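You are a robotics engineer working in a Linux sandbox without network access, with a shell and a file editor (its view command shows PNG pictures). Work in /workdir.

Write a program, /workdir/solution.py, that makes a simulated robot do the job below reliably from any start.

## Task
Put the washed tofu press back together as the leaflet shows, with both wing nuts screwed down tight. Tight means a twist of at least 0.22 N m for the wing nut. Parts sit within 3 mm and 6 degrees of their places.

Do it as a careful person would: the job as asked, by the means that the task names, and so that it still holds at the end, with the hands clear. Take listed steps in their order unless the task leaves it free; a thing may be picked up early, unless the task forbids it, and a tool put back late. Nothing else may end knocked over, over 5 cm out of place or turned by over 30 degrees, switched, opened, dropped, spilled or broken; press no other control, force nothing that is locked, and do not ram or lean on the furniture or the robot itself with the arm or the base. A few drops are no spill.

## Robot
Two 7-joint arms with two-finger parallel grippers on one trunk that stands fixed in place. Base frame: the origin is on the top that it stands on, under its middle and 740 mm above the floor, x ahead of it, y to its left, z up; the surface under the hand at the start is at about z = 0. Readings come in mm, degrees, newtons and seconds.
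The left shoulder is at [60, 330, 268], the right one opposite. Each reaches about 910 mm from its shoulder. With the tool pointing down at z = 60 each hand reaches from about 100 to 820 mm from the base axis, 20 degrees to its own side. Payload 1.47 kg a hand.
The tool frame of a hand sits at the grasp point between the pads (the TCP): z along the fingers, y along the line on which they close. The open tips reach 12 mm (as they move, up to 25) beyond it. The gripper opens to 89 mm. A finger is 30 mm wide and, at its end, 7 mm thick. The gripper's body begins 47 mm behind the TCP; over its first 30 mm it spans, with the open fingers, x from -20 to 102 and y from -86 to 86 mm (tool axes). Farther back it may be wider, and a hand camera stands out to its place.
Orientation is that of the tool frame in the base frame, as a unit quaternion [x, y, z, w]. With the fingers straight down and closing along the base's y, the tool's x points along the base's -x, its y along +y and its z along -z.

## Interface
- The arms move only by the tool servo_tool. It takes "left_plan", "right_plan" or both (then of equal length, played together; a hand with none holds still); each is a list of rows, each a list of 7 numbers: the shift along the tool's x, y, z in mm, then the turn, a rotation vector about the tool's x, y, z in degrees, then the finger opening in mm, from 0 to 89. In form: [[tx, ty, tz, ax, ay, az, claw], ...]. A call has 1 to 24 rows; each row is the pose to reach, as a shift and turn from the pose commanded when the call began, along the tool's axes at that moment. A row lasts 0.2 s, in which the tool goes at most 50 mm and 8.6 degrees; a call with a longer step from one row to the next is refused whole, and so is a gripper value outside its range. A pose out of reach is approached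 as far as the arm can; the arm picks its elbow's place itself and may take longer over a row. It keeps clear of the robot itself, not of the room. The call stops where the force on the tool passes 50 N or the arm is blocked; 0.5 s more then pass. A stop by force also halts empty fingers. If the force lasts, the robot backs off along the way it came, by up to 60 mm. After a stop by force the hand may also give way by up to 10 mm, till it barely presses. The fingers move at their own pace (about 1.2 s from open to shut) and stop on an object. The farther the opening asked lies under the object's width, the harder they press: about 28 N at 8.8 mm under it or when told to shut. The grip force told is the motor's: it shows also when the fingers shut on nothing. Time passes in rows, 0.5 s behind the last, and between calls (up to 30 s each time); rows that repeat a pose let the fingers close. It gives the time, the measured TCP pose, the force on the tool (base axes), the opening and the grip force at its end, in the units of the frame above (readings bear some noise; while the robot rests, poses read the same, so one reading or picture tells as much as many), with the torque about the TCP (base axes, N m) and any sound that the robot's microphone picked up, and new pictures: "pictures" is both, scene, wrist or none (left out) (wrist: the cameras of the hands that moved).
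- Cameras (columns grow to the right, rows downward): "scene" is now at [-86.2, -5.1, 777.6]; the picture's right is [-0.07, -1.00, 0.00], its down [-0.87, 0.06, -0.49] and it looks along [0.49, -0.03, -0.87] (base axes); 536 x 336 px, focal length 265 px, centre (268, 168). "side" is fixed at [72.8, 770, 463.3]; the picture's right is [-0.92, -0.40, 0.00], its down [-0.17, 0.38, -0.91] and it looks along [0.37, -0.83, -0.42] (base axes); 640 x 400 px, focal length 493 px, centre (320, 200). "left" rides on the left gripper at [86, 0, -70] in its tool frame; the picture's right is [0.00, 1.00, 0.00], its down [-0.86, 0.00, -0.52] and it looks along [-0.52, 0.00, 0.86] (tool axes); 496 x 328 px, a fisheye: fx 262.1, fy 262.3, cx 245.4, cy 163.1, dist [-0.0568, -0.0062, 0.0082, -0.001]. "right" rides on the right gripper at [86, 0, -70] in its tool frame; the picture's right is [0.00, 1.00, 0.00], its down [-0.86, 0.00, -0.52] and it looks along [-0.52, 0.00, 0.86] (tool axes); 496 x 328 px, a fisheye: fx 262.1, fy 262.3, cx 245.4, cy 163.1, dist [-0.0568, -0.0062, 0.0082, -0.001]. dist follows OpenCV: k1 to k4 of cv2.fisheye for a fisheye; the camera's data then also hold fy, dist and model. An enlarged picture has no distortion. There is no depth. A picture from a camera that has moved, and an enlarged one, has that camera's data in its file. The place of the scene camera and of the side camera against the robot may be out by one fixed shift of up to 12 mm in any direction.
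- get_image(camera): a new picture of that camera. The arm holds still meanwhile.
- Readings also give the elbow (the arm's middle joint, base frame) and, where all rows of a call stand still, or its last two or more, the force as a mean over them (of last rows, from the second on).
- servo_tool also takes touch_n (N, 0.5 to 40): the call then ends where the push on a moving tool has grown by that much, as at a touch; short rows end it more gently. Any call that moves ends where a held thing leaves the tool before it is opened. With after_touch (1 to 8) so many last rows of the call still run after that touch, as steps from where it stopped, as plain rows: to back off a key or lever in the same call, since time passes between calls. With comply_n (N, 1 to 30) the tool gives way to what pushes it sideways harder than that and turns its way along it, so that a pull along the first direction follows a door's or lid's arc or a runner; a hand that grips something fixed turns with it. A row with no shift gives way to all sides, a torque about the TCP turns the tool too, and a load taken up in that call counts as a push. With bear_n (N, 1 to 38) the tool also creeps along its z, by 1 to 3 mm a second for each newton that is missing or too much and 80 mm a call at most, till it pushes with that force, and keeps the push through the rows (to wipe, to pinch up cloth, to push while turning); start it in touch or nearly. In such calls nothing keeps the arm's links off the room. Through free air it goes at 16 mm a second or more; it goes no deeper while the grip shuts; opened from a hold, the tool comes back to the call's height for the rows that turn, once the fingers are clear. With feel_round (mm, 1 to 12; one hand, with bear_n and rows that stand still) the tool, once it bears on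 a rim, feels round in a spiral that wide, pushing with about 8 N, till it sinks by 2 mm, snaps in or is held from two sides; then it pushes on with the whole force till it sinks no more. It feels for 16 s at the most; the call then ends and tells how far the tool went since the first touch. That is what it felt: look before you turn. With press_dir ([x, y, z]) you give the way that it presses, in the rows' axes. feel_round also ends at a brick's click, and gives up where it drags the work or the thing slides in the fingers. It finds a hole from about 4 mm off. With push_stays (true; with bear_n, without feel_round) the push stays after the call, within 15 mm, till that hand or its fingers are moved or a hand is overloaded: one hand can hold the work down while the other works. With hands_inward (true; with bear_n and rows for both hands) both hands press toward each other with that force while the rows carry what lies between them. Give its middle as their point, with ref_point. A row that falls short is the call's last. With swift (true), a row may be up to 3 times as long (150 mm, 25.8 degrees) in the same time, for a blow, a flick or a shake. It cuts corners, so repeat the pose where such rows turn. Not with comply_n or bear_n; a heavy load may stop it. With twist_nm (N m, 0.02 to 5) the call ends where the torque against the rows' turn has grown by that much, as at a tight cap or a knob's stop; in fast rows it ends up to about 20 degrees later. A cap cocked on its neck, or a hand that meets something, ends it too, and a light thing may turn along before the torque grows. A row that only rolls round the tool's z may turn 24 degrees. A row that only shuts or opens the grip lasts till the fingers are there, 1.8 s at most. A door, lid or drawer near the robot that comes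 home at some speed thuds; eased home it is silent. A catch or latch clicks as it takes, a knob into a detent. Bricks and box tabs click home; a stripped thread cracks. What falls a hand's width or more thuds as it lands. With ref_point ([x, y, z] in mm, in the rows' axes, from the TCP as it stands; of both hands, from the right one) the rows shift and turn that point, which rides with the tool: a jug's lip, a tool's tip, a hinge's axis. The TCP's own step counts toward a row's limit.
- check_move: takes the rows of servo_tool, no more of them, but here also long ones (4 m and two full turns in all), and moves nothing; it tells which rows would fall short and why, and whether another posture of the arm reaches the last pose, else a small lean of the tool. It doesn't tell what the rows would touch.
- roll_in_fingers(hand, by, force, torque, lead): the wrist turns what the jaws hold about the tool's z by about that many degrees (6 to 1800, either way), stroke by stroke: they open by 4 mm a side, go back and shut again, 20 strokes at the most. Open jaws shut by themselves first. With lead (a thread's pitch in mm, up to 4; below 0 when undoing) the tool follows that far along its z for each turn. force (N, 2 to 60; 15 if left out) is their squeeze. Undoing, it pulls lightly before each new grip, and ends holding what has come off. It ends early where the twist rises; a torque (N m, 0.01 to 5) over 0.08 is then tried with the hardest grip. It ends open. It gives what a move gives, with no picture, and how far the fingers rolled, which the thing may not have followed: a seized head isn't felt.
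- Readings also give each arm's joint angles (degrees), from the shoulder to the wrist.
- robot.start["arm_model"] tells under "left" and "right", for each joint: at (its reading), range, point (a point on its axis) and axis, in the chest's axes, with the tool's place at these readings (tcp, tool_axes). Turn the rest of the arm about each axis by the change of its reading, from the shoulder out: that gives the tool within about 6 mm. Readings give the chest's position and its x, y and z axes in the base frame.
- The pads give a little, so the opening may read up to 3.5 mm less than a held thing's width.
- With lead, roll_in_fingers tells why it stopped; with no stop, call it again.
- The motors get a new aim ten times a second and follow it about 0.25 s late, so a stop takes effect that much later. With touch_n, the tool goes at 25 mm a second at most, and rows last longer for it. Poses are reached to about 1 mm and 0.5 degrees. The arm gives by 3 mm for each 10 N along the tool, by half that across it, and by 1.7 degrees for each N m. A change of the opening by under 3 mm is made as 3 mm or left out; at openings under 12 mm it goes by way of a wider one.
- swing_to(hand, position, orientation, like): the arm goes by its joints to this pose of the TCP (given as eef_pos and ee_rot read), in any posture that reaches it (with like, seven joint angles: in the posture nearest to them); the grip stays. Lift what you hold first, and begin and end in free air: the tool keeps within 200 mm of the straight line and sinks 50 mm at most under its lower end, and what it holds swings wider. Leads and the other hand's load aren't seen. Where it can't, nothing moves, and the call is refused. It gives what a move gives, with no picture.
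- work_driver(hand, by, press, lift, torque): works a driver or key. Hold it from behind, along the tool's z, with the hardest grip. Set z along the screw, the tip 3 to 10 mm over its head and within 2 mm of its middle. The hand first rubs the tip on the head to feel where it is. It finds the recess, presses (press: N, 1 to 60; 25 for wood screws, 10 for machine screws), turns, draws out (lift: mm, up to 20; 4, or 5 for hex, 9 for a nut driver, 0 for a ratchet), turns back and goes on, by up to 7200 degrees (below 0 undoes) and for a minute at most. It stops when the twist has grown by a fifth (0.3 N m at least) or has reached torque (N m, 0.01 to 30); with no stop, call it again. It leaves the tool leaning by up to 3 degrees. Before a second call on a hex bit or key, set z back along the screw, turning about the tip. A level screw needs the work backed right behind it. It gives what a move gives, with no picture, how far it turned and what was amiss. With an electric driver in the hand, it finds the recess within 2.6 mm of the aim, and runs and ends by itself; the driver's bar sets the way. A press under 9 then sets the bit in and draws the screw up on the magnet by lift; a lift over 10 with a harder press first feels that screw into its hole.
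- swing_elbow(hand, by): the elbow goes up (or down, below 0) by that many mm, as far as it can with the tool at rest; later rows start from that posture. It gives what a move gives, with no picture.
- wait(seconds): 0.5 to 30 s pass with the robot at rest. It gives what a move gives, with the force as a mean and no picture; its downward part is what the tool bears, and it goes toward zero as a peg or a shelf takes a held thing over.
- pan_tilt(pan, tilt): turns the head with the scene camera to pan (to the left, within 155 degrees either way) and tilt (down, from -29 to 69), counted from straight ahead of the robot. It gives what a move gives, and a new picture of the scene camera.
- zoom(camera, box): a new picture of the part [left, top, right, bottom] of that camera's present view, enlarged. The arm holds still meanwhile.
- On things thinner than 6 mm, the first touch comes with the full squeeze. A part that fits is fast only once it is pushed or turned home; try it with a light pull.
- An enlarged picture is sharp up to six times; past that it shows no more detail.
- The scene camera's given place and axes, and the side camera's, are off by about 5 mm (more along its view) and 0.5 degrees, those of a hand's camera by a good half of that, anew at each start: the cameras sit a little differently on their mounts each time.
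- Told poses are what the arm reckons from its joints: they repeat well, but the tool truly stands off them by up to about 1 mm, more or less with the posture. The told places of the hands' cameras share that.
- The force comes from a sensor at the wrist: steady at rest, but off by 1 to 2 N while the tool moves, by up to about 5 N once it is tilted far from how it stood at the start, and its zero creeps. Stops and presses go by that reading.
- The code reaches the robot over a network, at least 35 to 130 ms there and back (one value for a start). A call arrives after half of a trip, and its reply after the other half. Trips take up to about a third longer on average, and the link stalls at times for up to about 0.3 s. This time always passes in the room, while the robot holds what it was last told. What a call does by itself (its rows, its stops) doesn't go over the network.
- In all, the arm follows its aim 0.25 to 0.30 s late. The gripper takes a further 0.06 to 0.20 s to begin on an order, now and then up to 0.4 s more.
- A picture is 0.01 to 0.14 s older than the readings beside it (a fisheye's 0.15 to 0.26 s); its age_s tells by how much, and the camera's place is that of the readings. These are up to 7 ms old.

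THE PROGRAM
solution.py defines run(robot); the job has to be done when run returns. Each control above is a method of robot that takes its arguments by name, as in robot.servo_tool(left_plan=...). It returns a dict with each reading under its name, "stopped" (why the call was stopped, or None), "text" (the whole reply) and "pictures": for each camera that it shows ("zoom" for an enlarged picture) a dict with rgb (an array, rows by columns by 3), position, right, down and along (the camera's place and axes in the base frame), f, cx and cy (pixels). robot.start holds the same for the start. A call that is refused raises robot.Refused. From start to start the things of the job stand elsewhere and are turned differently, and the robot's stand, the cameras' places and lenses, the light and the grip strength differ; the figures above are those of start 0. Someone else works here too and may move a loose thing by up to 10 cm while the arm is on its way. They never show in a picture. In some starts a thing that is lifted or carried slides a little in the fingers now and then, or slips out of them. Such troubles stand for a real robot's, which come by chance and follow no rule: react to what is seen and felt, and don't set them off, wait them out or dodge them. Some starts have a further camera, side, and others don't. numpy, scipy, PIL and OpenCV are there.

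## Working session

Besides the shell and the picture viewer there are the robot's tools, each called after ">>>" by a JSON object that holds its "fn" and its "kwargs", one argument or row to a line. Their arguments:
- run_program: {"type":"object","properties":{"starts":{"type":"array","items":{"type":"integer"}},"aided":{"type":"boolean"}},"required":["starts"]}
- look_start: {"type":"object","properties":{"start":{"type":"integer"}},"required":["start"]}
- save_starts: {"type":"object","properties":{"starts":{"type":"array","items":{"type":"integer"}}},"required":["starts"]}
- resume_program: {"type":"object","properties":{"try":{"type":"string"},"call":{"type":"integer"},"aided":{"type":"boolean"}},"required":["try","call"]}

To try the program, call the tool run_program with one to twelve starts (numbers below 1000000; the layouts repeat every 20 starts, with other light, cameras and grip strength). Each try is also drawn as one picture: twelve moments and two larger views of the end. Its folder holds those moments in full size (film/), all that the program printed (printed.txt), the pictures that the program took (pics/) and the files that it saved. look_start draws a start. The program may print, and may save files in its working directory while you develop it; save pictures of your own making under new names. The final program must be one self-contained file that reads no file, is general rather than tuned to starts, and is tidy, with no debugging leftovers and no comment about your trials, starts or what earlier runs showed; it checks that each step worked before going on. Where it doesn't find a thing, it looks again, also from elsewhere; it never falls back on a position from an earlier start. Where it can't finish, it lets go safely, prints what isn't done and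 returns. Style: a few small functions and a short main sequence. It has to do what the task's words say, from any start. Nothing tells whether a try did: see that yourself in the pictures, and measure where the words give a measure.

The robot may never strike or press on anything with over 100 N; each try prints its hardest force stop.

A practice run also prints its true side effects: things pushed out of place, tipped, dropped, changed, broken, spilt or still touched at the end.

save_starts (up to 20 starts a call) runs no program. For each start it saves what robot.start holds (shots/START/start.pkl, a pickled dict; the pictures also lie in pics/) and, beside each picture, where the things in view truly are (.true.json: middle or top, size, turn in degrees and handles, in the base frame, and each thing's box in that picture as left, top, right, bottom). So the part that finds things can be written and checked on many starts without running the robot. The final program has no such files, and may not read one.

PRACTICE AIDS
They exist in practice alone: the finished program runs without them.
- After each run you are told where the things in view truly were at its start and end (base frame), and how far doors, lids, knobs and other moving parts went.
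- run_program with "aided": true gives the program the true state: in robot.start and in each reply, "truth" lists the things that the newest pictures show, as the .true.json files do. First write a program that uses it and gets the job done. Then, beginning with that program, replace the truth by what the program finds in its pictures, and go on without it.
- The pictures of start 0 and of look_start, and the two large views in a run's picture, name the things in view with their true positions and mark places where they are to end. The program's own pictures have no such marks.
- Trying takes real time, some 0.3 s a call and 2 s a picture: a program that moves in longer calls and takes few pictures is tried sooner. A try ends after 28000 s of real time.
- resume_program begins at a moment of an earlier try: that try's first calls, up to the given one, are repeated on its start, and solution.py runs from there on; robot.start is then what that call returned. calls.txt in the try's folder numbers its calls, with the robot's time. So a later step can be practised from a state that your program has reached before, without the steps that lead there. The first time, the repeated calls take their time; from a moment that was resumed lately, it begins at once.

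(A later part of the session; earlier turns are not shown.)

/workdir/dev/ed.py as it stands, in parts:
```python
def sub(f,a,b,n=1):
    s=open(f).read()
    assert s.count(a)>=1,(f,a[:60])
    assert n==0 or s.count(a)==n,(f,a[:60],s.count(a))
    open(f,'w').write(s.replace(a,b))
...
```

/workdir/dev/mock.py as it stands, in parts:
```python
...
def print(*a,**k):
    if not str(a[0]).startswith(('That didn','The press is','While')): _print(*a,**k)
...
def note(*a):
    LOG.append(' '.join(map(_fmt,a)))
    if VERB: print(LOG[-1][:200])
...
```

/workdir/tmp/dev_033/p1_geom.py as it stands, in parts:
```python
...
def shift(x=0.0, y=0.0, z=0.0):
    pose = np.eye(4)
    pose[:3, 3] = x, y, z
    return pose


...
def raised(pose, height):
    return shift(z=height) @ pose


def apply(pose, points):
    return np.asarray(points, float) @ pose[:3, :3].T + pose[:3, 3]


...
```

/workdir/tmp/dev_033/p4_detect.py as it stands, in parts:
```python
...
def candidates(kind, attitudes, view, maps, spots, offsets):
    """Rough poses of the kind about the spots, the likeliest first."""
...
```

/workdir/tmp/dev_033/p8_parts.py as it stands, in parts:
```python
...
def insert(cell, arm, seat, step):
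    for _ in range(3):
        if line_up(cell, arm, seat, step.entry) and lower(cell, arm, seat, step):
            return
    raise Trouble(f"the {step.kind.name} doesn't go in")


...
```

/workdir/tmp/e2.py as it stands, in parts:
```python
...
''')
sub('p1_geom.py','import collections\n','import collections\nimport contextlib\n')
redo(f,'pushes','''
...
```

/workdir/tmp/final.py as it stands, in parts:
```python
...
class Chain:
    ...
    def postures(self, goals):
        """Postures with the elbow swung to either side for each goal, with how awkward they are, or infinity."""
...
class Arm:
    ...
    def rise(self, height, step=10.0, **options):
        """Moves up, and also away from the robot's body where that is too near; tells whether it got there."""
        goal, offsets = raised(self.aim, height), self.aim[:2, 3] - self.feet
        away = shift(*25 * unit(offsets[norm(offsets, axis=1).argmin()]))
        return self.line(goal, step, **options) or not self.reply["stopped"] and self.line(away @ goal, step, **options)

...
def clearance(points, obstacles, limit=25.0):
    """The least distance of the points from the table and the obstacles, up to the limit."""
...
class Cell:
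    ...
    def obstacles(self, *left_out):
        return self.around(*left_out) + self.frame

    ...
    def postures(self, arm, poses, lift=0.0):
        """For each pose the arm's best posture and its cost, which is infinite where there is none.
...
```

```bash
sed -n 1420,1860p /workdir/tmp/final.py
```

```text
    else:
        thing.lose()


def press_shape(cell):
    """The base and all that sits on it, as one shape."""
    whole = Kind("press", least_merit=LIKELY)
    whole.rods, whole.twins = BASE.rods, [np.eye(4)]
    for kind, seat in [(BASE, np.eye(4))] + [(thing.kind, thing.seat) for thing in cell.seated()]:
        whole.include(kind, seat)
    return whole


def seek_base(cell, arm):
    before = cell.base.pose
    press = Thing(press_shape(cell), before)
    press.lose()
    arm.line(raised(arm.aim, max(0, OVER_STUDS + 20 - apply(arm.aim, cell.carried(arm))[:, 2].min())))
    cell.set_base(None)
    try:
        seek(cell, press)
        pose = min((press.pose @ twin for twin in BASE.twins), key=lambda twin: gap_between(twin, before)[1])
        before = upright(*pose[:2, 3], 0, yaw_of(pose))
    finally:
        cell.set_base(before)


def measure_base(cell, arm, view):
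    """Corrects the base's pose from the view, unless it is hidden; where it has been moved, finds it anew and tells so."""
    before, others = cell.base.pose, cell.occluders(cell.base)
    if len(view.visible_edges(BASE, before, others)[0]) < 25:
        return True
    pose, share, _ = fit(BASE, before, [view], (1.5, 1.5, 0.7, 0.2, 0.2, 0.7), others)
    if share < LIKELY:
        farther, more, _ = fit(BASE, before, [view], (6, 6, 1, 0.3, 0.3, 3), others)
        pose, share = (farther, more) if more > share + 0.12 else (pose, share)
    if share > 0.42:
        cell.set_base(pose)
    elif fit(press_shape(cell), before, [view], (1, 1, 0.5, 0.2, 0.2, 0.5), cell.occluders(cell.base, *cell.seated()))[1] < 0.42:
        seek_base(cell, arm)
        return False
    return True


def calibrate(cell, arm):
    """Finds how the hand's camera sits on its mount, from views of the base from several sides."""
    base, sightings, spread = cell.base, [], (9, 9, 6, 1, 1, 2)
    for slants in (((-110, 0), (-90, 10), (-130, 20)), ((0, 20), (30, 30), (-30, 30)),
                   ((110, 0), (90, 10), (130, 20)), ((0, -15), (40, -15), (-40, -15), (0, 0))):
        if face(cell, arm, base.pose[:3, 3], 310, slants):
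            view = arm.look(base.outline)
            guess = fit(BASE, base.pose, [view], spread, cell.occluders(base))[0]
            pose, share, information = fit(BASE, guess, [view], spread, cell.occluders(base))
            if share < LIKELY:
                seek_base(cell, arm)
                raise Trouble("the base was not where it had been")
            sightings.append((view.told, inv(view.pose) @ pose, information))

    def stand(x):
        return upright(*base.pose[:2, 3], 0, yaw_of(base.pose)) @ upright(*x[6:8], 0, x[8])

    def misfits(x):
        rows = [x[:6] / (3, 3, 5, 0.3, 0.3, 0.3)]
        for told, seen, information in sightings:
            doubt = np.linalg.cholesky(inv(information) + np.diag(np.repeat([0.15, 0.03], 3) ** 2))
            rows.append(np.linalg.solve(doubt, untwist(inv(stand(x)) @ told @ twist(x[:6]) @ seen)))
        return np.concatenate(rows)

    best = least_squares(misfits, np.zeros(9))
    if len(sightings) < 3 or best.cost > 400:
        raise Trouble(f"the {arm.name} camera's views of the base don't agree")
    arm.correction, base.pose = twist(best.x[:6]), stand(best.x)


def align_head(cell, view):
    """Shifts the head's camera so that the base shows where the hands found it."""
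    pose, share, _ = fit(BASE, cell.base.pose, [view], (9, 9, 12, 0.7, 0.7, 2))
    for _ in range(2 if share > SURE else 0):
        correction = shift(*(cell.base.pose - pose)[:3, 3])
        view.pose, cell.head_correction = correction @ view.pose, correction @ cell.head_correction
        pose = fit(BASE, correction @ pose, [view], (4, 4, 12, 0.7, 0.7, 1))[0]


def find_boards(cell, view):
    """A board is told by the walls that stand in its cleats."""
    for kind, wall_kind, slots in ((FIRST_BOARD, LONG_WALL, (shift(0, 15, 8), shift(0, 95, 8))),
                                   (SECOND_BOARD, SHORT_WALL, (upright(-95, -65, 8, 90), upright(-30, -65, 8, 90)))):
        (board,) = cell.of(kind)
        walls = [upright(*wall.pose[:2, 3], 8, yaw_of(wall.pose)) for wall in cell.of(wall_kind) if wall.pose is not None]
        guesses = [wall @ twin @ inv(slot) for wall in walls for twin in wall_kind.twins for slot in slots]
        if board.pose is None and guesses:
            merit, pose = surest(examine(kind, guess, view, (5, 5, 1, 0.3, 0.3, 1.5), cell.occluders(board)) for guess in guesses)
            board.pose = upright(*pose[:2, 3], 0, yaw_of(pose)) if merit > LIKELY else None


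def sharpen(cell, view):
    """Improves the poses of the loose things that the view shows well."""
    for thing in cell.of(*PARTS, *BOARDS):
        if thing.pose is not None:
            flat = thing.kind in BOARDS
            merit, pose = examine(thing.kind, thing.pose, view, (3, 3, 0.3, 0.1, 0.1, 1) if flat else (3, 3, 3, 3, 3, 2),
                                  cell.occluders(thing))
            if merit > SURE:
                thing.pose = pose


# ---------------------------------------------------------------- getting hold of things

LAY_DOWN, DETOUR = "lay down", 8


def grip(arm, thing, grasp):
    """Shuts the fingers; where they meet something of another width, opens them again."""
    arm.fingers(grasp.width - grasp.slack - 10)
    if not -3.5 - grasp.slack < arm.gap - grasp.width < 3.5:
        arm.fingers(grasp.width + grasp.play)
        return False
    arm.held, arm.hold, arm.width = thing, inv(grasp.tool), arm.gap
    return True


def pick(arm, thing, grasp):
    """Goes down on the thing from above it and lifts it; tells whether it is then in the hand."""
    tool, opening = thing.pose @ grasp.tool @ inv(arm.bias), min(OPEN, grasp.width + grasp.play)
    arm.fingers(opening)
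    if arm.line(raised(tool, 8), 5, touch_n=6):
        if thing.kind is NUT:
            arm.line(raised(tool, -5), 1, touch_n=2.5)
            arm.go(raised(arm.aim, finger_reach(grasp.width - grasp.slack) - finger_reach(opening) + 0.5))
        else:
            arm.line(tool, 2.5, touch_n=6)
    taken = arm.pose[2, 3] - tool[2, 3] < 3.5 and grip(arm, thing, grasp)
    free = arm.rise(15, 5, touch_n=12)
    arm.check_hold()
    if taken and not free:
        arm.line(tool, 3, touch_n=4)
        let_go(arm)
    arm.rise(35, 20)
    arm.check_hold()
    return taken and free


def take(cell, thing, planner):
    """Looks closely at the thing and picks it up by the best of the planner's plans; gives that plan, or None."""
    seen_from, misses = None, 0
    for _ in range(14):
        if thing.pose is None:
            seek(cell, thing)
            seen_from = None
        plans = planner(cell, thing)
        if not plans:
            arm = face_anyhow(cell, thing.middle, 280) if seen_from is None else None
            if arm is None:
                break
        else:
            arm, grasp, angles = plans[0][1:4]
            try:
                cell.travel(arm, cell.over(thing.pose @ grasp.tool, HOVER), angles)
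                if not arm.reaches(thing.pose @ grasp.tool):
                    raise NoWay("out of reach")
            except NoWay:
                arm.shun(thing.pose @ grasp.tool)
                continue
            if seen_from is not None and gap_between(seen_from, arm.aim)[0] < 25:
                if pick(arm, thing, grasp):
                    thing.sought_at.clear()
                    return plans[0]
                misses += 1
                if misses >= 2:
                    arm.shun(thing.pose @ grasp.tool)
                if misses == 4:
                    break
        if arm.opening < OPEN:
            arm.fingers(OPEN)
        refind(cell, arm, thing)
        seen_from = arm.aim
    return None


def measure_hold(cell, arm, view):
    """Finds how the thing lies in the fingers, between which it may have slid."""
    thing, closing = arm.held, np.abs(arm.hold[1, :3]) > 0.7
    for slide, swivel in ((2.5, 3), (8, 8), (25, 12)):
        spread = np.r_[np.where(closing, 0.6, slide), np.where(closing, swivel, 3 if thing.kind is NUT else 0.7)]
        pose, share, _ = fit(thing.kind, view.tool @ arm.hold, [view], spread, cell.around())
        if share > 0.45:
            arm.hold, thing.pose = inv(view.tool) @ pose, pose
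            return
    raise Trouble(f"the {thing.kind.name} can't be made out in the hand")


def let_go(arm):
    thing, thing.pose = arm.held, arm.load_pose
    arm.held = None
    arm.fingers(arm.width + (18 if thing.kind is NUT else 7))
    arm.rise(35)


def lay_down(cell, arm, target):
    """Lowers what the hand holds at the target until it touches, and lets go."""
    thing, goal = arm.held, target @ inv(arm.hold) @ inv(arm.bias)
    cell.travel(arm, raised(goal, 25), descent=25)
    if arm.line(raised(goal, 5), 4, touch_n=4):
        arm.line(raised(goal, -12), 1.2, touch_n=2)
    let_go(arm)
    thing.pose = thing.kind.settled(target)


def set_down(arm):
    """Lowers what the hand holds where it is, until it rests, and lets go."""
    arm.line(raised(arm.aim, -arm.aim[2, 3]), 5, touch_n=4)
    arm.check_hold()
    let_go(arm)


def put_aside(cell, arm):
    """Lays what the hand holds on a free place, or else down where it is."""
    thing, hand = arm.held, swept_hand(round(arm.width), 8)
    for attitude in (thing.kind.settled(arm.load_pose), arm.load_pose):
        places = free_places(cell, thing, attitude)
        tools = [raised(place, 5) @ inv(arm.hold) for place in places]
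        costs = [crowding(hand, tool, cell.obstacles()) for tool in tools] + cell.postures(arm, tools, 110)[1] if tools else []
        if min(costs, default=np.inf) < np.inf:
            with contextlib.suppress(NoWay):
                return lay_down(cell, arm, places[np.argmin(costs)])
    set_down(arm)


def shifting_plans(cell, thing, places, grasps, steepest=50):
    """Ways to take the thing and lay it down at one of the places."""
    plans = plans_for(cell, thing, thing.pose, [raised(place, 5) for place in places], grasps, steepest)
    return [plan._replace(target=raised(plan.target, -5), sequel=LAY_DOWN) for plan in plans]


def skewed_grasps(thing):
    """Ways to take a leaning thing as if it lay flat; it may turn in them, so they serve only to shift it."""
    flats = [inv(thing.pose) @ raised(thing.kind.settled(thing.pose), lift) for lift in (1, 4)]
    return [Grasp(flat @ grasp.tool, grasp.width, grasp.cost + 3, 20) for flat in flats for grasp in grasps_of(thing.kind)]


def pushes(cell, thing):
    """Headings and distances by which the thing could be pushed into the open, the best first."""
    obstacles, skin, options = cell.obstacles(thing), apply(raised(thing.pose, 3), thing.kind.skin[::2]), []
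    least = clearance(skin, obstacles, 2) - 1.5
    halos = [np.vstack([skin + way * out + (0, 0, up) for out, up in ((9, 0), (17, 0), (25, 0), (50, 60))])
             for way in circle((0, 0, 0), 1, 8)]
    edges = [yaw_of(pose) + np.arange(0, 360, 90) for shape, pose in obstacles
             if shape in (BASE, *BOARDS) and shape.distance(apply(inv(pose), skin)).min() < 25]
    for heading in np.concatenate([yaw_of(thing.pose) + np.arange(0, 360, 22.5), *edges]):
        for distance in range(15, 260, 15):
            move = apply(turn("z", heading), (distance, 0, 0))
            spot = (thing.middle + move)[:2]
            if clearance(skin + move, obstacles, 2) < least or max(*(TABLE[0] - spot), *(spot - TABLE[1])) > -20 - distance / 3:
                break
            blocked = np.mean([clearance(halo + move, obstacles, 1) < 0 for halo in halos])
            cramped = max(0, 190 - norm(cell.feet - spot, axis=1).min()) + max(0, 130 - spot[0])
            known = sum(np.exp(-norm(spot - place) / 30) for place in thing.stuck_at)
            options.append((12 * np.sqrt(blocked) + distance / 30 + cramped / 8 + 8 * known, heading, distance))
    return sorted(options)


def pushers(cell, thing, heading, distance):
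    """Ways for the shut fingers to make that push: the cost, and the tool's poses at the start and the end."""
    line, hand, obstacles = upright(*thing.middle[:2], 0, heading), swept_hand(0, 0), cell.obstacles(thing)
    skin = apply(inv(line) @ thing.pose, thing.kind.skin)
    skin = skin[np.abs(skin[:, 1]) < 20]
    back = skin[:, 0].min()
    rear = skin[skin[:, 0] < back + 15, 2]
    heights = [rear.min() + lift for lift in (2, 6, 10, 12) if rear.min() + lift < rear.max() - 3]
    leans = [(0, 0, 0)] + [lean for angle in (20, 36) for lean in circle((0, 0, 0), angle, 8)]
    for lean, yaw in itertools.product(leans, (90, -90)):
        tip = twist([0, 0, 0, *lean]) @ pointing_down(0, 0, finger_reach(0), yaw)
        tip = raised(tip, -apply(tip, hand_shape(0).corners)[:, 2].min())
        for height in heights:
            tools = [line @ shift(x, 0, height) @ tip
                     for x in np.linspace(back - 12 - abs(lean[1]) / 3, back + distance - 3, 3 + distance // 25)]
            cost = abs(lean[0]) / 25 + abs(lean[1]) / 15 + (height - rear.min()) / 4
            for tool in [*tools, cell.over(tools[0], 30), cell.over(tools[0], HOVER)]:
                cost += crowding(hand, tool, obstacles) / len(tools) if cost < np.inf else 0
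            if cost < np.inf and thing.kind.distance(apply(inv(thing.pose) @ tools[0], hand.skin)).min() > 1.5:
                yield cost, tools[0], tools[-1]
                break


def best_push(cell, thing):
    """The cost of the best push, the arm and its posture, and the tool's poses at the start and the end."""
    best, tried = (np.inf,) * 5, set()
    for cost, heading, distance in pushes(cell, thing):
        if cost + 4 > best[0]:
            break
        ways = [] if heading in tried else list(pushers(cell, thing, heading, distance))
        for arm in cell.arms if ways else ():
            tried.add(heading)
            angles, costs = cell.postures(arm, [first for _, first, _ in ways], 80)
            ends, reached = arm.chain.solve(np.array([last for *_, last in ways]), angles)
            costs += np.where(reached, cell.tightness(arm, ends), np.inf) + [cost + way[0] for way in ways]
            k = costs.argmin()
            best = min(best, (costs[k], arm, angles[k], *ways[k][1:]), key=lambda option: option[0])
    return best


def nudge(cell, thing):
    """Pushes a thing that can't be taken where it lies into the open."""
    thing.stuck_at.append(thing.middle[:2])
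    for _ in range(4):
        cost, arm, angles, first, last = best_push(cell, thing)
        if cost == np.inf:
            break
        arm.fingers(0)
        arm.shun(first)
        try:
            cell.travel(arm, cell.over(first, HOVER), angles)
        except NoWay:
            continue
        if arm.line(cell.over(first, 30)) and arm.line(first, 4, touch_n=4):
            arm.line(last, 4, touch_n=5)
            way = (arm.aim - first)[:3, 3] * (1, 1, 0)
            thing.pose = shift(*unit(way) * max(0, norm(way) - 8)) @ thing.pose
            arm.line(shift(*-3 * unit(way)) @ arm.aim)
        arm.rise(HOVER, 30)
        return
    thing.lose()
    raise Trouble(f"the {thing.kind.name} lies where it can be neither taken nor pushed")


def meeting(cell, first, second):
    """Where one hand can pass a thing to the other, each leaning to its own side; or None."""
    giver, taker = first.grasp.tool, second.grasp.tool
    hands = [hand_shape(min(OPEN, round(first.grasp.width + play))) for play in (0, 12)]
    comer = apply(inv(giver) @ taker, swept_hand(second.grasp.width, 20).skin)
    if giver[:3, 2] @ taker[:3, 2] > 0.5 or min(hand.distance(comer).min() for hand in hands) < 10:
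        return None
    axes = [unit(giver[:3, 2] + taker[:3, 2]), unit(giver[:3, 2] - taker[:3, 2])]
    pose = shift(360, 0, 230)
    pose[:3, :3] = Rotation.align_vectors([(0, 0, -1), (0, -first.arm.side, 0)], axes)[0].as_matrix()
    costs = [cell.postures(plan.arm, [pose @ plan.grasp.tool @ shift(z=-back) for back in (0, 90)])[1] for plan in (first, second)]
    return pose if np.max(costs) < 8 else None


def handover_plans(cell, thing, targets):
    """A plan whose target is a meeting with the other hand and whose sequel is that hand's plan."""
    grasps = [grasp for grasp in grasps_of(thing.kind) if np.abs(grasp.tool[:3, 2]).max() > 0.99]
    firsts = plans_for(cell, thing, thing.pose, [thing.pose], grasps, breadth=20)
    seconds = [plan for target in targets if firsts for plan in plans_for(cell, thing, target, [target], grasps, breadth=20)]
    pairs = sorted(((first, second) for first in firsts for second in seconds if first.arm is not second.arm
                    and abs(first.grasp.tool[0, 3] - second.grasp.tool[0, 3]) > 45),
                   key=lambda pair: pair[0].cost + pair[1].cost)
    for first, second in pairs[:3000]:
        pose = meeting(cell, first, second)
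        if pose is not None:
            return [first._replace(target=pose, sequel=second)]
    return []


def hand_over(cell, giver, pose, plan):
    """Passes the held thing to the other hand at the meeting pose."""
    thing, taker = giver.held, plan.arm
    cell.travel(giver, pose @ inv(giver.hold))
    measure_hold(cell, giver, giver.look(apply(giver.load_pose, thing.kind.corners)))
    taker.fingers(plan.grasp.width + 20)
    cell.travel(taker, thing.pose @ plan.grasp.tool @ shift(z=-90))
    measure_hold(cell, giver, giver.look(thing.outline))
    tool = thing.pose @ plan.grasp.tool @ inv(taker.bias)
    taker.go(tool @ shift(z=-45))
    if not (taker.line(tool, 4, touch_n=4) and grip(taker, thing, plan.grasp)):
        taker.go(tool @ shift(z=-90))
        raise Trouble(f"the {thing.kind.name} could not be handed over")
    giver.held = None
    giver.fingers(giver.width + 12)
    giver.go(giver.aim @ shift(z=-90))
    taker.check_hold()


def fetch(cell, thing, planner):
    """Gets the thing into a hand, after as much shifting, pushing or passing as that takes; gives the last plan."""
    for _ in range(10):
        plan = take(cell, thing, planner)
        if plan is None:
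            if thing.pose is not None:
                nudge(cell, thing)
        elif plan.sequel is None:
            return plan
        elif plan.sequel is LAY_DOWN:
            lay_down(cell, plan.arm, plan.target)
            thing.shifts += 1
        else:
            hand_over(cell, plan.arm, plan.target, plan.sequel)
            return plan.sequel
    raise Trouble(f"the {thing.kind.name} can't be got hold of")


# ---------------------------------------------------------------- the wooden parts

# Heights over the seat: at the entry a part first meets the others, at the release the hand can go no lower,
# and from the lodge on it can't miss its seat.
Step = collections.namedtuple("Step", "kind seat entry release lodge")
STEPS = [Step(FLOOR, shift(z=24), 9, 0, 2.5),
         *[Step(LONG_WALL, shift(0, 37 * side, 19), 5, 0, 2.2) for side in SIDES],
         *[Step(SHORT_WALL, upright(76 * side, 0, 24, 90), 55, 19, 23) for side in SIDES],
         Step(LID, shift(z=36), 43, 0, 35),
         Step(BAR, shift(z=BAR_TOP - 16), 35, 0, 26)]


def line_up(cell, arm, seat, entry):
    """Brings the held part to just over its seat, by what the hand's camera shows of both; tells if it got there."""
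    thing, height = arm.held, max(OVER_STUDS - seat[2, 3], entry + 20)
    cell.travel(arm, raised(cell.base.pose @ seat @ inv(arm.hold), height), descent=height - entry)
    for _ in range(5):
        view = arm.look(np.vstack([apply(cell.base.pose, BASE.points), apply(arm.load_pose, thing.kind.corners)]))
        measure_hold(cell, arm, arm.look(thing.outline, False) if thing.kind is NUT else view)
        if not measure_base(cell, arm, view):
            raise Moved("the base has been moved")
        error = untwist(inv(cell.base.pose @ seat) @ thing.pose)
        if norm(error[:2]) < 0.35 and abs(error[5]) * thing.kind.extent[0] < 25 and abs(error[2]) < entry + 10:
            break
        goal = raised(cell.base.pose @ seat @ inv(arm.hold), entry + 6) @ inv(view.tool) @ arm.aim
        if not (arm.line(raised(goal, max(error[2] - entry - 6, 4)), 10) and arm.line(goal, 5, touch_n=7)):
            arm.check_hold()
            arm.shun(cell.base.pose @ seat @ inv(arm.hold))
            return False
    return True


def lower(cell, arm, seat, step):
    """Lowers the held part into its seat, feeling round for it if need be; tells whether it lodged."""
    def height():
        return arm.load_pose[2, 3] - (cell.base.pose @ seat)[2, 3]

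    hand, goal = swept_hand(round(arm.width), 6).skin, cell.base.pose @ seat @ inv(arm.hold)
    stops = [stop for stop in np.arange(-3, step.lodge) if clearance(apply(raised(goal, max(stop, 0)), hand), cell.obstacles()) > 1]
    if not stops:
        raise Trouble(f"the {step.kind.name} is held so that the hand is in the way")
    arm.line(raised(arm.aim, stops[0] - height()), 2.5, touch_n=6)
    arm.check_hold()
    if height() > step.lodge:
        down = (-arm.aim[2, :3]).tolist()
        arm.play([[0, 0, 0, 0, 0, 0, arm.opening]] * 2, bear_n=9, feel_round=3, press_dir=down)
        arm.check_hold()
    return height() <= step.lodge
```

```bash
sed -n 1860,2280p /workdir/tmp/final.py
```

```text
def insert(cell, arm, seat, step):
    for _ in range(3):
        if line_up(cell, arm, seat, step.entry) and lower(cell, arm, seat, step):
            return
    raise Trouble(f"the {step.kind.name} doesn't go in")


def misfit(cell, thing, seat):
    """How far the thing is from the seat: sideways, in height and in degrees."""
    place = min((cell.base.pose @ seat @ twin for twin in thing.kind.twins), key=lambda pose: gap_between(pose, thing.pose)[1])
    offset = thing.middle - apply(place, thing.kind.middle)
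    return np.array([norm(offset[:2]), offset[2], gap_between(place, thing.pose)[1]])


def sits(cell, arm, thing, seat):
    """Looks whether the thing sits in the seat, first from where the hand is if that is near, then also from the sides."""
    arm.fingers(OPEN)
    near, merit, views = norm((arm.aim - cell.base.pose)[:2, 3]) < 150 and arm.line(raised(arm.aim, 45)), 0, []
    for swivel in (None, 70, -70):
        if near if swivel is None else face(cell, arm, cell.base.pose[:3, 3], 330, [(swivel, -10), (swivel, 10), (0, 0)]):
            thing.pose = cell.base.pose @ seat if merit < SURE else thing.pose
            view, before = arm.look(cell.base.outline), cell.base.pose
            unmoved = measure_base(cell, arm, view)
            for earlier in views:
                earlier.pose = cell.base.pose @ inv(before) @ earlier.pose
            if not unmoved:
                continue
            merit, thing.pose = surest(examine(thing.kind, raised(cell.base.pose @ seat, lift), view, (2, 2, 3, 2, 2, 2),
                                               cell.occluders(thing), views) for lift in (0, 8, 18))
            if merit > 0.45 and (np.abs(misfit(cell, thing, seat)) < (2.6, 1.8, 3)).all():
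                return True
            views.append(view)
    if merit < LIKELY:
        thing.lose()
    return False


def press_home(cell, arm, thing):
    """Pushes on the middle of the thing's top with shut fingers."""
    top = apply(thing.pose, thing.kind.skin)
    top = top[norm(top[:, :2] - thing.middle[:2], axis=1) < 14, 2].max()
    tools = [pointing_down(*thing.middle[:2], top + finger_reach(0), yaw_of(thing.pose) + yaw) for yaw in range(0, 360, 90)]
    angles, costs = cell.postures(arm, tools, 60)
    costs += [crowding(swept_hand(0, 0), raised(tool, -3), cell.obstacles(thing)) for tool in tools]
    if costs.min() < np.inf:
        tool = tools[costs.argmin()]
        arm.fingers(0)
        cell.travel(arm, raised(tool, 30), angles[costs.argmin()])
        arm.line(raised(tool, -20), 3, touch_n=10)
        arm.go(raised(tool, 35), 10)


def settles(cell, thing, step):
    """Whether the thing is in its seat, or goes there when it is pressed."""
    arm = min(cell.arms, key=lambda arm: norm((arm.aim - cell.base.pose)[:3, 3]))
    for press in (False, True):
        if thing.pose is None or (misfit(cell, thing, step.seat) > (7, step.lodge + 3, 12)).any():
            return False
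        if press:
            press_home(cell, arm, thing)
        if sits(cell, arm, thing, step.seat):
            return True
    return False


def assemble(cell, thing, step):
    """Brings the part from wherever it is into its seat."""
    kind, grasps = thing.kind, grasps_of(thing.kind)

    def planner(cell, thing):
        targets = [raised(cell.base.pose @ step.seat @ twin, step.release) for twin in kind.twins]
        leeway = 0.6 * np.degrees(np.arctan2(kind.extent[1], kind.extent[2]))
        righted = (place for twin in kind.twins[::2] for tilt in (0, -leeway, leeway)
                   for place in free_places(cell, thing, turn("x", tilt) @ twin))
        return (plans_for(cell, thing, thing.pose, targets, grasps)
                or shifting_plans(cell, thing, righted, grasps)
                or handover_plans(cell, thing, targets)
                or shifting_plans(cell, thing, free_places(cell, thing, kind.settled(thing.pose)), grasps)
                or shifting_plans(cell, thing, free_places(cell, thing, thing.pose), skewed_grasps(thing)))

    if cell.holder(thing) or not settles(cell, thing, step):
        if not cell.holder(thing):
            plan = fetch(cell, thing, planner)
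            thing.aimed_at = inv(cell.base.pose) @ raised(plan.target, -step.release)
        arm = cell.holder(thing)
        insert(cell, arm, thing.aimed_at, step)
        let_go(arm)
        if not settles(cell, thing, step):
            raise Trouble(f"the {kind.name} doesn't sit in its place")
    thing.step, thing.seat, thing.pose = step, step.seat, cell.base.pose @ step.seat


# ---------------------------------------------------------------- the wing nuts

THREAD_START, PITCH = 124.7, 1.25
STROKE, LAG, FORK, FORK_OPEN = 230.0, 27.0, 20.5, 56.0
SNUG, TIGHT = 0.1, 0.33
NUT_STEPS = [Step(NUT, shift(side * STUD_X, 0, THREAD_START), STUD_TOP - THREAD_START, 0, 4) for side in SIDES]
HUB_GRASPS = [Grasp(shift(z=2) @ turn("x", 180) @ turn("z", spin) @ shift(z=-finger_reach(18)), 18, 0) for spin in (0, 180)]


def stands(nut):
    return tilt_of(nut.pose) < 12


def even_out(cell, nut):
    """Takes the wings as level and the nut as resting on the table or a board, as near as it does."""
    lowest, tips = nut.outline[:, 2].min(), apply(nut.pose, (0, 0, 17))
    ground = BOARD_TOP if cell.on_board(nut.middle[None]) else 0
    ground = ground if lowest < ground + 6 else lowest
    if stands(nut):
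        nut.pose = upright(*nut.pose[:2, 3], ground, yaw_of(nut.pose))
    elif tilt_of(nut.pose) < 168:
        heading = np.degrees(np.arctan2(nut.pose[0, 2], -nut.pose[1, 2]))
        nut.pose = upright(*tips[:2], tips[2] + ground - lowest, heading) @ turn("x", tilt_of(nut.pose)) @ shift(z=-17)
    return ground


def loose_grasps(nut, ground):
    """Ways to grab the nut from any side and at a slant; it may turn in them, so they serve only to shift it."""
    grasps = []
    for heading in yaw_of(nut.pose) + np.arange(0, 360, 18):
        frame = upright(*nut.middle[:2], ground + 1.5, heading)
        across = apply(inv(frame), nut.outline)[:, 1]
        width, middle = round(np.ptp(across)), (across.min() + across.max()) / 2
        skew = abs(np.sin(np.radians(2 * (heading - yaw_of(nut.pose)))))
        for lean, short in itertools.product((-36, -28, -20, 0, 20, 28, 36, 44), (0, 7, 12)):
            corner, back = (15 - abs(lean) / 3) * np.sin(np.radians(abs(lean))), short * np.sign(lean)
            tool = frame @ pointing_down(-back, middle, corner, 0, lean) @ shift(lean / 3, 0, -finger_reach(width))
            grasps.append(Grasp(inv(nut.pose) @ tool, width, 3 + 2 * skew + short / 3, 14, width - 17))
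    return grasps


def tipping_plans(cell, nut):
    """Ways to take a lying nut by its wing tips and set it down tipped up, or first at a handier place.

    A nut that lies with its wings down takes two such moves.
    """
    level = Thing(NUT, nut.pose)
    ground, tilt = even_out(cell, level), tilt_of(nut.pose)
    over = upright(*apply(level.pose, (0, 0, 17))[:2], ground + 1.5 + finger_reach(41), yaw_of(level.pose))
    grasps = [Grasp(inv(level.pose) @ over @ shift(y=-offset) @ turn("x", 180) @ turn("z", spin), 41, abs(offset - 5) / 4, play)
              for offset in (-9, -5, 0, 5, 9, 12) for spin in (90, -90) for play in (13, 9)]
    grasps = [grasp._replace(cost=grasp.cost + 3 * (grasp.play < 13)) for grasp in grasps]
    nut.pose = level.pose
    plans = shifting_plans(cell, nut, free_places(cell, nut, turn("x", 86 if tilt > 105 else max(0, tilt - 63))), grasps, 70)
    plans, detour = [plan for plan in plans if plan.cost < 28], DETOUR * (1 + nut.shifts)
    if not plans or plans[0].cost > detour + 5:
        hand, tool, obstacles = swept_hand(41, 13), min(grasps, key=lambda grasp: grasp.cost).tool, cell.obstacles(nut)
        places = [place for place in other_places(cell, nut, turn("x", tilt))
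                  if place[0, 2] > 0.4 and crowding(hand, raised(place, 3) @ tool, obstacles) < np.inf]
        plans += [plan._replace(cost=plan.cost + detour)
                  for plan in shifting_plans(cell, nut, places, grasps + loose_grasps(nut, ground)) if plan.cost < 30]
    return sorted(plans, key=lambda plan: plan.cost)


def sweep(cell, arm, stud):
    """The cost of a stroke at the stud, the tool's yaw at which it starts, and the arm's posture halfway."""
    hand, options = hand_shape(round(FORK_OPEN)).skin, []
    place = *stud[:2, 3], BAR_TOP + 4 + finger_reach(FORK)
    obstacles = [(thing.kind, thing.pose) for thing in cell.of(LEAFLET) if thing.pose is not None] + cell.frame
    for swivel in (0, 20, -20, 40, -40):
        start = outward(arm, stud[:3, 3]) + swivel + STROKE / 2
        tools = [pointing_down(*place, start - angle) for angle in np.linspace(0, STROKE, 9)]
        angles, costs = cell.postures(arm, tools)
        room = min(clearance(apply(tool, hand), obstacles, 30) for tool in tools)
        options.append((costs.max() + abs(swivel) / 20 + (30 - room if room > 8 else np.inf), start))
    return min(options)


def turn_nut(arm, degrees, limit, pace=20, **options):
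    """Turns the hand clockwise; tells whether the twist grew by the limit."""
    count = int(np.clip(np.ceil(degrees / pace), 1, 24))
    arm.play([[0, 0, 0, 0, 0, degrees * (row + 1) / count, arm.opening] for row in range(count)], twist_nm=limit, **options)
    return bool(arm.reply["stopped"])


def start_nut(cell, nut, step):
    """Brings the nut from wherever it is onto its stud and gives it the first turn."""
    def planner(cell, nut):
        if not stands(nut):
            return tipping_plans(cell, nut)
        ground, stud = even_out(cell, nut), cell.base.pose @ step.seat
        able = [arm for arm in cell.arms if sweep(cell, arm, stud)[0] < np.inf]
        plans = plans_for(cell, nut, nut.pose, [stud @ turn("z", yaw) for yaw in range(0, 360, 60)], HUB_GRASPS)
        return ([plan for plan in plans if plan.arm in able and plan.cost < 20 + DETOUR * nut.shifts]
                or shifting_plans(cell, nut, other_places(cell, nut, np.eye(4)), HUB_GRASPS + loose_grasps(nut, ground)))

    if not cell.holder(nut):
        fetch(cell, nut, planner)
    arm = cell.holder(nut)
    yaw = sweep(cell, arm, cell.base.pose @ step.seat)[1] + yaw_of(turn("x", 180) @ arm.hold)
    insert(cell, arm, step.seat @ turn("z", yaw - yaw_of(cell.base.pose)), step)
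    turn_nut(arm, STROKE, 0.2, bear_n=3)
    nut.pose = upright(*(cell.base.pose @ step.seat)[:3, 3], yaw_of(arm.load_pose) + LAG)
    nut.step, nut.seat, arm.held = step, inv(cell.base.pose) @ nut.pose, None
    nut.turned_by = arm
    arm.fingers(FORK_OPEN)
    measure_nut(cell, arm, nut)


def gauged(pose, view):
    """The nut's pose, slid along the line of sight until the stud's tip in it is at its known height."""
    fits = [fit(STUD_TIP, shift(*pose[:2, 3], STUD_TOP + lift), [view], (0.2, 0.2, 1, 0.01, 0.01, 0.01), [(NUT, pose)])
            for lift in (-1.5, 0, 1.5)]
    tip, share, _ = max(fits, key=lambda result: result[1])
    sight = (pose - view.pose)[:3, 3]
    return shift(*sight / sight[2] * (STUD_TOP - tip[2, 3])) @ pose if share > 0.5 else pose


def measure_nut(cell, arm, nut):
    """Looks how far down its stud the nut is and how its wings stand, from where the hand is or else from the side."""
    for swivel in (None, 40, -40, 0):
        if swivel is not None and not (face(cell, arm, nut.middle, 230, [(swivel, 0), (swivel, 15), (0, 0)])
                                       and measure_base(cell, arm, arm.look(cell.base.outline))):
            continue
        view = arm.look(apply(nut.pose, box_corners((-24, 24), (-24, 24), (-10, 26))))
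        for yaws, spread, least in (((0, -25, 25), (1, 1, 1.5, 1, 1, 8), SURE), (range(0, 180, 20), (2, 2, 4, 3, 3, 8), LIKELY)):
            merit, pose = surest(examine(NUT, nut.pose @ turn("z", yaw), view, spread, cell.occluders(nut)) for yaw in yaws)
            if merit > least and tilt_of(pose) < 8 and pose[2, 3] < THREAD_START + 4:
                nut.pose = upright(*gauged(pose, view)[:3, 3], yaw_of(pose))
                nut.seat = inv(cell.base.pose) @ nut.pose
                return
    nut.lose()
    raise Trouble("a wing nut is not on its stud")


def fork(cell, arm, nut, start):
    """Sets the jaws on either side of the nut's wings; gives the degrees that are left of the stroke."""
    def astride():
        return pointing_down(*nut.pose[:2, 3], nut.pose[2, 3] + 4 + finger_reach(FORK), start - spent) @ inv(arm.bias)

    spent = (start - yaw_of(nut.pose)) % 180
    if norm((astride() - arm.aim)[:3, 3]) > 6:
        arm.fingers(FORK_OPEN)
        cell.travel(arm, raised(astride(), 30))
        measure_nut(cell, arm, nut)
        spent += (start - spent - yaw_of(nut.pose) + 90) % 180 - 90
        cell.travel(arm, raised(astride(), 30))
        if not arm.line(astride(), 4, touch_n=5):
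            raise Trouble("the jaws don't get round a wing nut")
    else:
        back = (yaw_of(astride()) - yaw_of(arm.aim) + 60) % 360 - 60
        count = int(abs(back) / 22) + 1
        arm.play([[0, 0, 0, 0, 0, -back * (row + 1) / count, FORK_OPEN] for row in range(count)])
        arm.go(astride())
    arm.fingers(FORK)
    return STROKE - spent


def release_nut(cell, arm, nut, degrees):
    """Opens the jaws after the nut has been turned by about that much, and looks at it."""
    nut.pose = nut.pose @ turn("z", -degrees)
    arm.fingers(FORK_OPEN)
    measure_nut(cell, arm, nut)


def turned_since(arm, yaw):
    return (yaw - yaw_of(arm.pose) + 20) % 360 - 20


def run_down(cell, nut):
    """Screws the nut down its stud to the bar, with the jaws loosely round it."""
    arm, stops = nut.turned_by, 0
    start = sweep(cell, arm, nut.pose)[1]
    for _ in range(24):
        left = (nut.pose[2, 3] - BAR_TOP) / PITCH * 360
        if left < 40 or stops and nut.pose[2, 3] < BAR_TOP + 3.5:
            return
        if stops == 2:
            break
        degrees, yaw = min(fork(cell, arm, nut, start), left + LAG), yaw_of(arm.pose)
        stops = stops + 1 if turn_nut(arm, degrees, SNUG, pace=10 if left < 350 else 20) else 0
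        release_nut(cell, arm, nut, max(0, turned_since(arm, yaw) - LAG))
    raise Trouble("a wing nut doesn't go down its stud")


def tighten(cell, nut, torque):
    """Grips the nut hard and turns it in small steps until it takes the torque twice in a row, or far more once."""
    arm = nut.turned_by
    start = sweep(cell, arm, nut.pose)[1]
    for _ in range(8):
        degrees, yaw = fork(cell, arm, nut, start), yaw_of(arm.pose)
        idle, taken, tight = arm.reading("wrist_torque")[2], [0.0], False
        arm.fingers(2 * HUB_RADIUS - 10)
        while not tight and turned_since(arm, yaw) < degrees and sum(np.array(taken) > 0.2) < 45:
            turned = turned_since(arm, yaw)
            step = 4 if turned < 14 else 3 if turned > 35 and taken[-1] < max(0.12, torque - 0.1) else 1
            arm.play([[0, 0, 0, 0, 0, step, arm.opening]] * 3)
            taken.append(arm.reading("wrist_torque")[2] - idle)
            tight = min(taken[-2:]) >= torque or taken[-1] > torque + 0.12
        release_nut(cell, arm, nut, max(0, turned_since(arm, yaw) - LAG + 4))
        if tight and nut.pose[2, 3] < BAR_TOP + 3.5:
            return
    raise Trouble("a wing nut doesn't get tight")


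# ---------------------------------------------------------------- the job

def persist(cell, action, *arguments):
    """Tries the action until it works, clearing up after each failure; gives up when it no longer gets on."""
    failures = collections.Counter()
    while True:
        try:
            if failures:
                take_stock(cell)
            return action(cell, *arguments)
        except Trouble as trouble:
            print(f"That didn't work: {trouble}.")
            stage = len(cell.seated())
            failures[stage] += 1
            if failures[stage] == 12:
                raise
            if not isinstance(trouble, Moved) or failures[stage] % 3 == 0:
                clear_up(cell)


def clear_up(cell):
    """Lifts the hands out of the work, puts down what they still hold, and takes them to the side."""
    for arm in cell.arms:
        try:
            arm.check_hold()
            arm.rise(np.clip(OVER_STUDS + 30 - arm.aim[2, 3], 0, 60))
            if arm.held:
                put_aside(cell, arm)
            cell.park(arm)
        except Trouble as trouble:
            print(f"While clearing up: {trouble}.")


def take_stock(cell):
    """Looks at the base and finds the parts that have been lost.

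    Long walls that nothing locks yet may have been hit, and are checked anew; a nut found on a stud stays there.
    """
    arm = None if cell.holder() else face_anyhow(cell, cell.base.pose[:3, 3], 330)
    if arm is not None:
        measure_base(cell, arm, arm.look(cell.base.outline))
    lost = [thing for thing in cell.of(*PARTS) if thing.pose is None and thing.sought_at]
    for thing in lost:
        seek(cell, thing)
    if lost and all(thing.kind is not SHORT_WALL for thing in cell.seated()):
        for wall in cell.of(LONG_WALL):
            wall.seat = wall.step = None
    for nut, step in itertools.product(cell.of(NUT), NUT_STEPS):
        if nut in lost and stands(nut) and misfit(cell, nut, step.seat)[0] < 5:
            nut.step, nut.seat = step, inv(cell.base.pose) @ nut.pose
            nut.turned_by = min(cell.arms, key=lambda arm: sweep(cell, arm, nut.pose)[0])


def survey(cell):
    view = overview(cell)
    pick_out(cell, cell.of(LEAFLET, BASE), view, TABLE)
    if cell.base.pose is None:
        seek(cell, cell.base)
    for arm in cell.arms:
        persist(cell, calibrate, arm)
    align_head(cell, view)
    pick_out(cell, cell.of(*PARTS), view, TABLE)
    find_boards(cell, view)
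    for spot in np.array(LOOKOUTS[1::-1]):
        view = lookout(cell, spot)
        if view is not None:
            sharpen(cell, view)
            pick_out(cell, cell.of(*PARTS), view, square(spot, 250))
            find_boards(cell, view)


def part_for(cell, step):
    """The thing that has been put on in that step, or else the nearest loose one of its kind."""
    place = (cell.base.pose @ step.seat)[:3, 3]
    things = [thing for thing in cell.of(step.kind) if thing.step is step or thing.step is None]
    return min(things, key=lambda thing: (thing.step is None, not cell.holder(thing),
                                          np.inf if thing.pose is None else norm(thing.middle - place)))


def build(cell):
    """Does those of the leaflet's steps that are still open."""
    for step in STEPS:
        thing = part_for(cell, step)
        if thing.step is None:
            assemble(cell, thing, step)
            cell.forget_refusals()


def fasten(cell):
    """Runs both nuts down to the bar, then tightens them in turn."""
    for step in NUT_STEPS:
        nut = part_for(cell, step)
        if nut.step is None:
            start_nut(cell, nut, step)
            cell.forget_refusals()
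        run_down(cell, nut)
    for torque, step in itertools.product((0.5 * TIGHT, TIGHT, TIGHT), NUT_STEPS):
        tighten(cell, part_for(cell, step), torque)


def withdraw(cell):
    """Lowers whatever a hand still holds until it rests, lets go, and takes both hands away."""
    for arm in cell.arms:
        try:
            if arm.held:
                set_down(arm)
            cell.park(arm)
        except Trouble as trouble:
            print(f"While withdrawing: {trouble}.")
            arm.rise(100, 30)


def run(robot):
    cell = Cell(robot)
    try:
        survey(cell)
        persist(cell, build)
        persist(cell, fasten)
        print("The press is together and both wing nuts are tight.")
    except Trouble as trouble:
        missing = [thing.kind.name for thing in cell.of(*PARTS) if thing.seat is None]
        print(f"Not done: {trouble}. The wing nuts are not tight. Not in place: {', '.join(missing) or 'nothing'}.")
    withdraw(cell)
```

```bash
cd /workdir/dev; grep -n "score, guess\|score" p4_detect.py | head -20; grep -n "angles, costs = cell.postures(arm, tools)" p9_nuts.py; awk 'length>130{print FILENAME": "FNR": "$0}' p[0-9]_*.py | grep -v '#D$'; grep -n "def persist" -A22 p9_nuts.py; grep -n "def withdraw" -A40 p9_nuts.py; cat runmock.sh
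```

```text
76:    """The score and the pose where the kind's edges match best, among shifts of the pose along the table."""
86:    scores = maps.take(rows[:, None] * maps.shape[2] + columns[:, :, None]).mean(0)
87:    x, y = np.unravel_index(scores.argmax(), scores.shape)
88:    return Sighting(scores[x, y], shift(offsets[x], offsets[y]) @ pose)
98:            scores = np.array([match.merit for match in matches])
99:            peaks = (scores >= np.roll(scores, 1)) & (scores >= np.roll(scores, -1))
159:    for score, guess in candidates(kind, attitudes, above, maps, spots, offsets):
165:            if DBG: print('   ', kind.name, round(float(score), 2), round(sighting.merit, 2), sighting.pose[:3, 3].round(), round(yaw_of(sighting.pose)), round(tilt_of(sighting.pose)), plausible(kind, sighting.pose, view, others))  #D
74:        angles, costs = cell.postures(arm, tools)
p8_parts.py: 238:     costs = [cell.postures(plan.arm, [pose @ plan.grasp.tool @ shift(z=-back) for back in (0, 90)])[1] for plan in (first, second)]
p8_parts.py: 333:     stops = [stop for stop in np.arange(-3, step.lodge) if clearance(apply(raised(goal, max(stop, 0)), hand), cell.obstacles()) > 1]
214:def persist(cell, action, *arguments):
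215-    """Tries the action until it works, clearing up after each failure; gives up when it no longer gets on."""
216-    failures = collections.Counter()
217-    while True:
218-        try:
219-            if failures:
220-                take_stock(cell)
221-            return action(cell, *arguments)
222-        except Trouble as trouble:
223-            note("TROUBLE", trouble)  #D
224-            print(f"That didn't work: {trouble}.")
225-            stage = len(cell.seated())
226-            failures[stage] += 1
227-            if failures[stage] == 12:
228-                raise
229-            if not isinstance(trouble, Moved) or failures[stage] % 3 == 0:
230-                clear_up(cell)
231-
232-
233-def clear_up(cell):
234-    """Lifts the hands out of the work, puts down what they still hold, and takes them to the side."""
235-    for arm in cell.arms:
236-        try:
316:def withdraw(cell):
317-    """Lowers whatever a hand still holds until it rests, lets go, and takes both hands away."""
318-    for arm in cell.arms:
319-        try:
320-            if arm.held:
321-                set_down(arm)
322-            cell.park(arm)
323-        except Trouble as trouble:
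324-            print(f"While withdrawing: {trouble}.")
325-            arm.rise(100, 30)
326-
327-
328-def run(robot):
329-    cell = Cell(robot)
330-    try:
331-        survey(cell)
332-        persist(cell, build)
333-        persist(cell, fasten)
334-        print("The press is together and both wing nuts are tight.")
335-    except Trouble as trouble:
336-        missing = [thing.kind.name for thing in cell.of(*PARTS) if thing.seat is None]
337-        print(f"Not done: {trouble}. The wing nuts are not tight. Not in place: {', '.join(missing) or 'nothing'}.")
338-    withdraw(cell)
export OMP_NUM_THREADS=1 OPENBLAS_NUM_THREADS=1
cd /workdir/dev; rm -f /workdir/tmp/mk_*.txt /workdir/tmp/mock_sol*.py
echo "$@" | tr ' ' '\n' | xargs -P2 -I{} sh -c 'python3 ${MOCK:-mock.py} {} > /workdir/tmp/mk_{}.txt 2>&1'
for n in "$@"; do cat /workdir/tmp/mk_$n.txt; done
```

```bash
cd /workdir/dev; cat > /workdir/tmp/e_final.py <<'EOF'
import sys; sys.path.insert(0,'/workdir/dev')
from ed import *
s=open('p1_geom.py').read()
doc='''"""Puts the tofu press together: floor, long walls, short walls, lid, cross bar, and both wing nuts screwed tight.

Things are found by fitting their edges to the cameras' pictures. Each part is lined up over its seat by what the
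hand's camera shows, lowered by touch and looked at once more; the nuts are tightened by the wrist's torque.
"""

'''
if not s.startswith('"""'): open('p1_geom.py','w').write(doc+s)
sub('p4_detect.py','for score, guess in candidates(','for _, guess in candidates(')
sub('p4_detect.py','round(float(score), 2), ','')
sub('p9_nuts.py','''        angles, costs = cell.postures(arm, tools)
        room =''','''        costs = cell.postures(arm, tools)[1]
        room =''')
sub('p9_nuts.py','"""The cost of a stroke at the stud, the tool\'s yaw at which it starts, and the arm\'s posture halfway."""','"""The cost of a stroke at the stud, and the tool\'s yaw at which it starts."""')
sub('p8_parts.py','''    costs = [cell.postures(plan.arm, [pose @ plan.grasp.tool @ shift(z=-back) for back in (0, 90)])[1] for plan in (first, second)]
''','''    costs = [cell.postures(plan.arm, [pose @ plan.grasp.tool @ shift(z=-back) for back in (0, 90)])[1]
             for plan in (first, second)]
''')
sub('p8_parts.py','''    stops = [stop for stop in np.arange(-3, step.lodge) if clearance(apply(raised(goal, max(stop, 0)), hand), cell.obstacles()) > 1]
''','''    stops = [stop for stop in np.arange(-3, step.lodge)
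             if clearance(apply(raised(goal, max(stop, 0)), hand), cell.obstacles()) > 1]
''')
sub('p9_nuts.py','''        except Trouble as trouble:
            note("TROUBLE", trouble)  #D''','''        except (Trouble, cell.robot.Refused) as trouble:
            note("TROUBLE", trouble)  #D''')
sub('p9_nuts.py','''        except Trouble as trouble:
            print(f"While withdrawing: {trouble}.")
            arm.rise(100, 30)
''','''        except (Trouble, cell.robot.Refused) as trouble:
            print(f"While withdrawing: {trouble}.")
            with contextlib.suppress(Trouble):
                arm.rise(100, 30)
''')
sub('p9_nuts.py','''    except Trouble as trouble:
        missing =''','''    except Exception as trouble:
        missing =''')
EOF
python3 /workdir/tmp/e_final.py; sed -n 233,250p p9_nuts.py; grep -n "Refused" mock.py | head; cat debug.py | head -80
```

```text
def clear_up(cell):
    """Lifts the hands out of the work, puts down what they still hold, and takes them to the side."""
    for arm in cell.arms:
        try:
            arm.check_hold()
            arm.rise(np.clip(OVER_STUDS + 30 - arm.aim[2, 3], 0, 60))
            if arm.held:
                put_aside(cell, arm)
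            cell.park(arm)
        except Trouble as trouble:
            note("TROUBLE in clearing up", trouble)  #D
            print(f"While clearing up: {trouble}.")


def take_stock(cell):
    """Looks at the base and finds the parts that have been lost.

    Long walls that nothing locks yet may have been hit, and are checked anew; a nut found on a stud stays there.
16:    class Refused(Exception): pass
import pickle, sys
np.set_printoptions(suppress=True,linewidth=200,precision=2)
_log=open('log.txt','w'); _n=[0]
def _fmt(a):
    if isinstance(a,np.ndarray): return '['+' '.join('%.2f'%v if abs(v)<20 else '%.0f'%v for v in a.ravel())+']'
    if isinstance(a,float): return '%.2f'%a
    return str(a)
def note(*a): print(*map(_fmt,a),file=_log,flush=True)
def dump(tag,view,items,*a,others=()):
    _n[0]+=1
    note('#%d'%_n[0],tag,*a)
    im=view.rgb[...,::-1].astype(np.uint8).copy()
    for shape,pose in items:
        p,w=view.visible_edges(shape,pose,others)
        if not len(p): continue
        px,n,o,st=view.match_edges(apply(pose,p),w@pose[:3,:3].T,2.5)
        for q,oo,s in zip(px.round().astype(int),o,st): im[q[1],q[0]]=(0,220,0) if s>3 and abs(oo)<1 else (0,0,255)
    cv2.imwrite('d%03d.png'%_n[0],im)
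    pickle.dump(dict(rgb=view.rgb.astype(np.uint8),told=view.told,pose=view.pose,f=view.f,centre=view.centre,gap=getattr(view,'gap',None),items=[(s.name,p) for s,p in items],others=[(s.name,p) for s,p in others]),open('d%03d.pkl'%_n[0],'wb'))
_s=[0]
def save(cell,tag=''):
    _s[0]+=1
    t=max(a.reply.get('t',0) for a in cell.arms)
    note('SAVED state%d'%_s[0],tag,'t',t)
    pickle.dump([(t.kind.name, t.pose, t.seat) for t in cell.things] + [a.correction for a in cell.arms]+[cell.head_correction], open("state%d.pkl"%_s[0], "wb"))
import re
def heard(arm):
    r=arm.reply
    m=re.search(r'.{0,60}(sound|heard|thud|crack|click|microphone).{0,100}',r.get('text',''))
    if m: note('HEARD t',r.get('t'),m.group(0))
    st=str(r['stopped'])
    if r['stopped'] and 'torque grew' not in st and 'changed by as much' not in st: note('STOP t',r.get('t'),st[:170])
```

```bash
cd /workdir/dev; python3 - <<'EOF'
from ed import *
sub('p9_nuts.py','''        except Trouble as trouble:
            note("TROUBLE in clearing up"''','''        except (Trouble, cell.robot.Refused) as trouble:
            note("TROUBLE in clearing up"''')
EOF
time bash runmock.sh 0 9 2>&1 | tail -30; python3 build.py final; cd ..; python3 -c "
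import ast,sys
s=open('solution.py').read(); ast.parse(s); print(len(s.splitlines()), max(map(len,s.splitlines())))
import importlib.util
sp=importlib.util.spec_from_file_location('s','solution.py'); m=importlib.util.module_from_spec(sp); sp.loader.exec_module(m); print(m.run)
"; grep -n "note(\|dump(\|DBG\|save(\|heard(\|open(" solution.py; head -12 solution.py
```

```text
0 cpu 101 calls 391 slr:r16 slr:l6 lol:l4 lol:l3 shl:l7 shl:r9 lid:r4 crr:r4 wit:r8 wit:r4 wit:r5 wit:r15 wit:r7 wit:r4 wit:r5
9 cpu 63 calls 376 slr:l17 lol:l4 lol:l4 shl:l7 shl:l9 lid:r5 crr:r3 wit:l8 wit:r4 wit:l4 wit:l15 wit:l7 wit:l4 wit:l6
2289 130
<function run at 0x7fad8f8916c0>
"""Puts the tofu press together: floor, long walls, short walls, lid, cross bar, and both wing nuts screwed tight.

Things are found by fitting their edges to the cameras' pictures. Each part is lined up over its seat by what the
hand's camera shows, lowered by touch and looked at once more; the nuts are tightened by the wrist's torque.
"""

import collections
import contextlib
import functools
import itertools

import cv2
real	1m43.480s
user	2m45.275s
sys	0m0.561s
```

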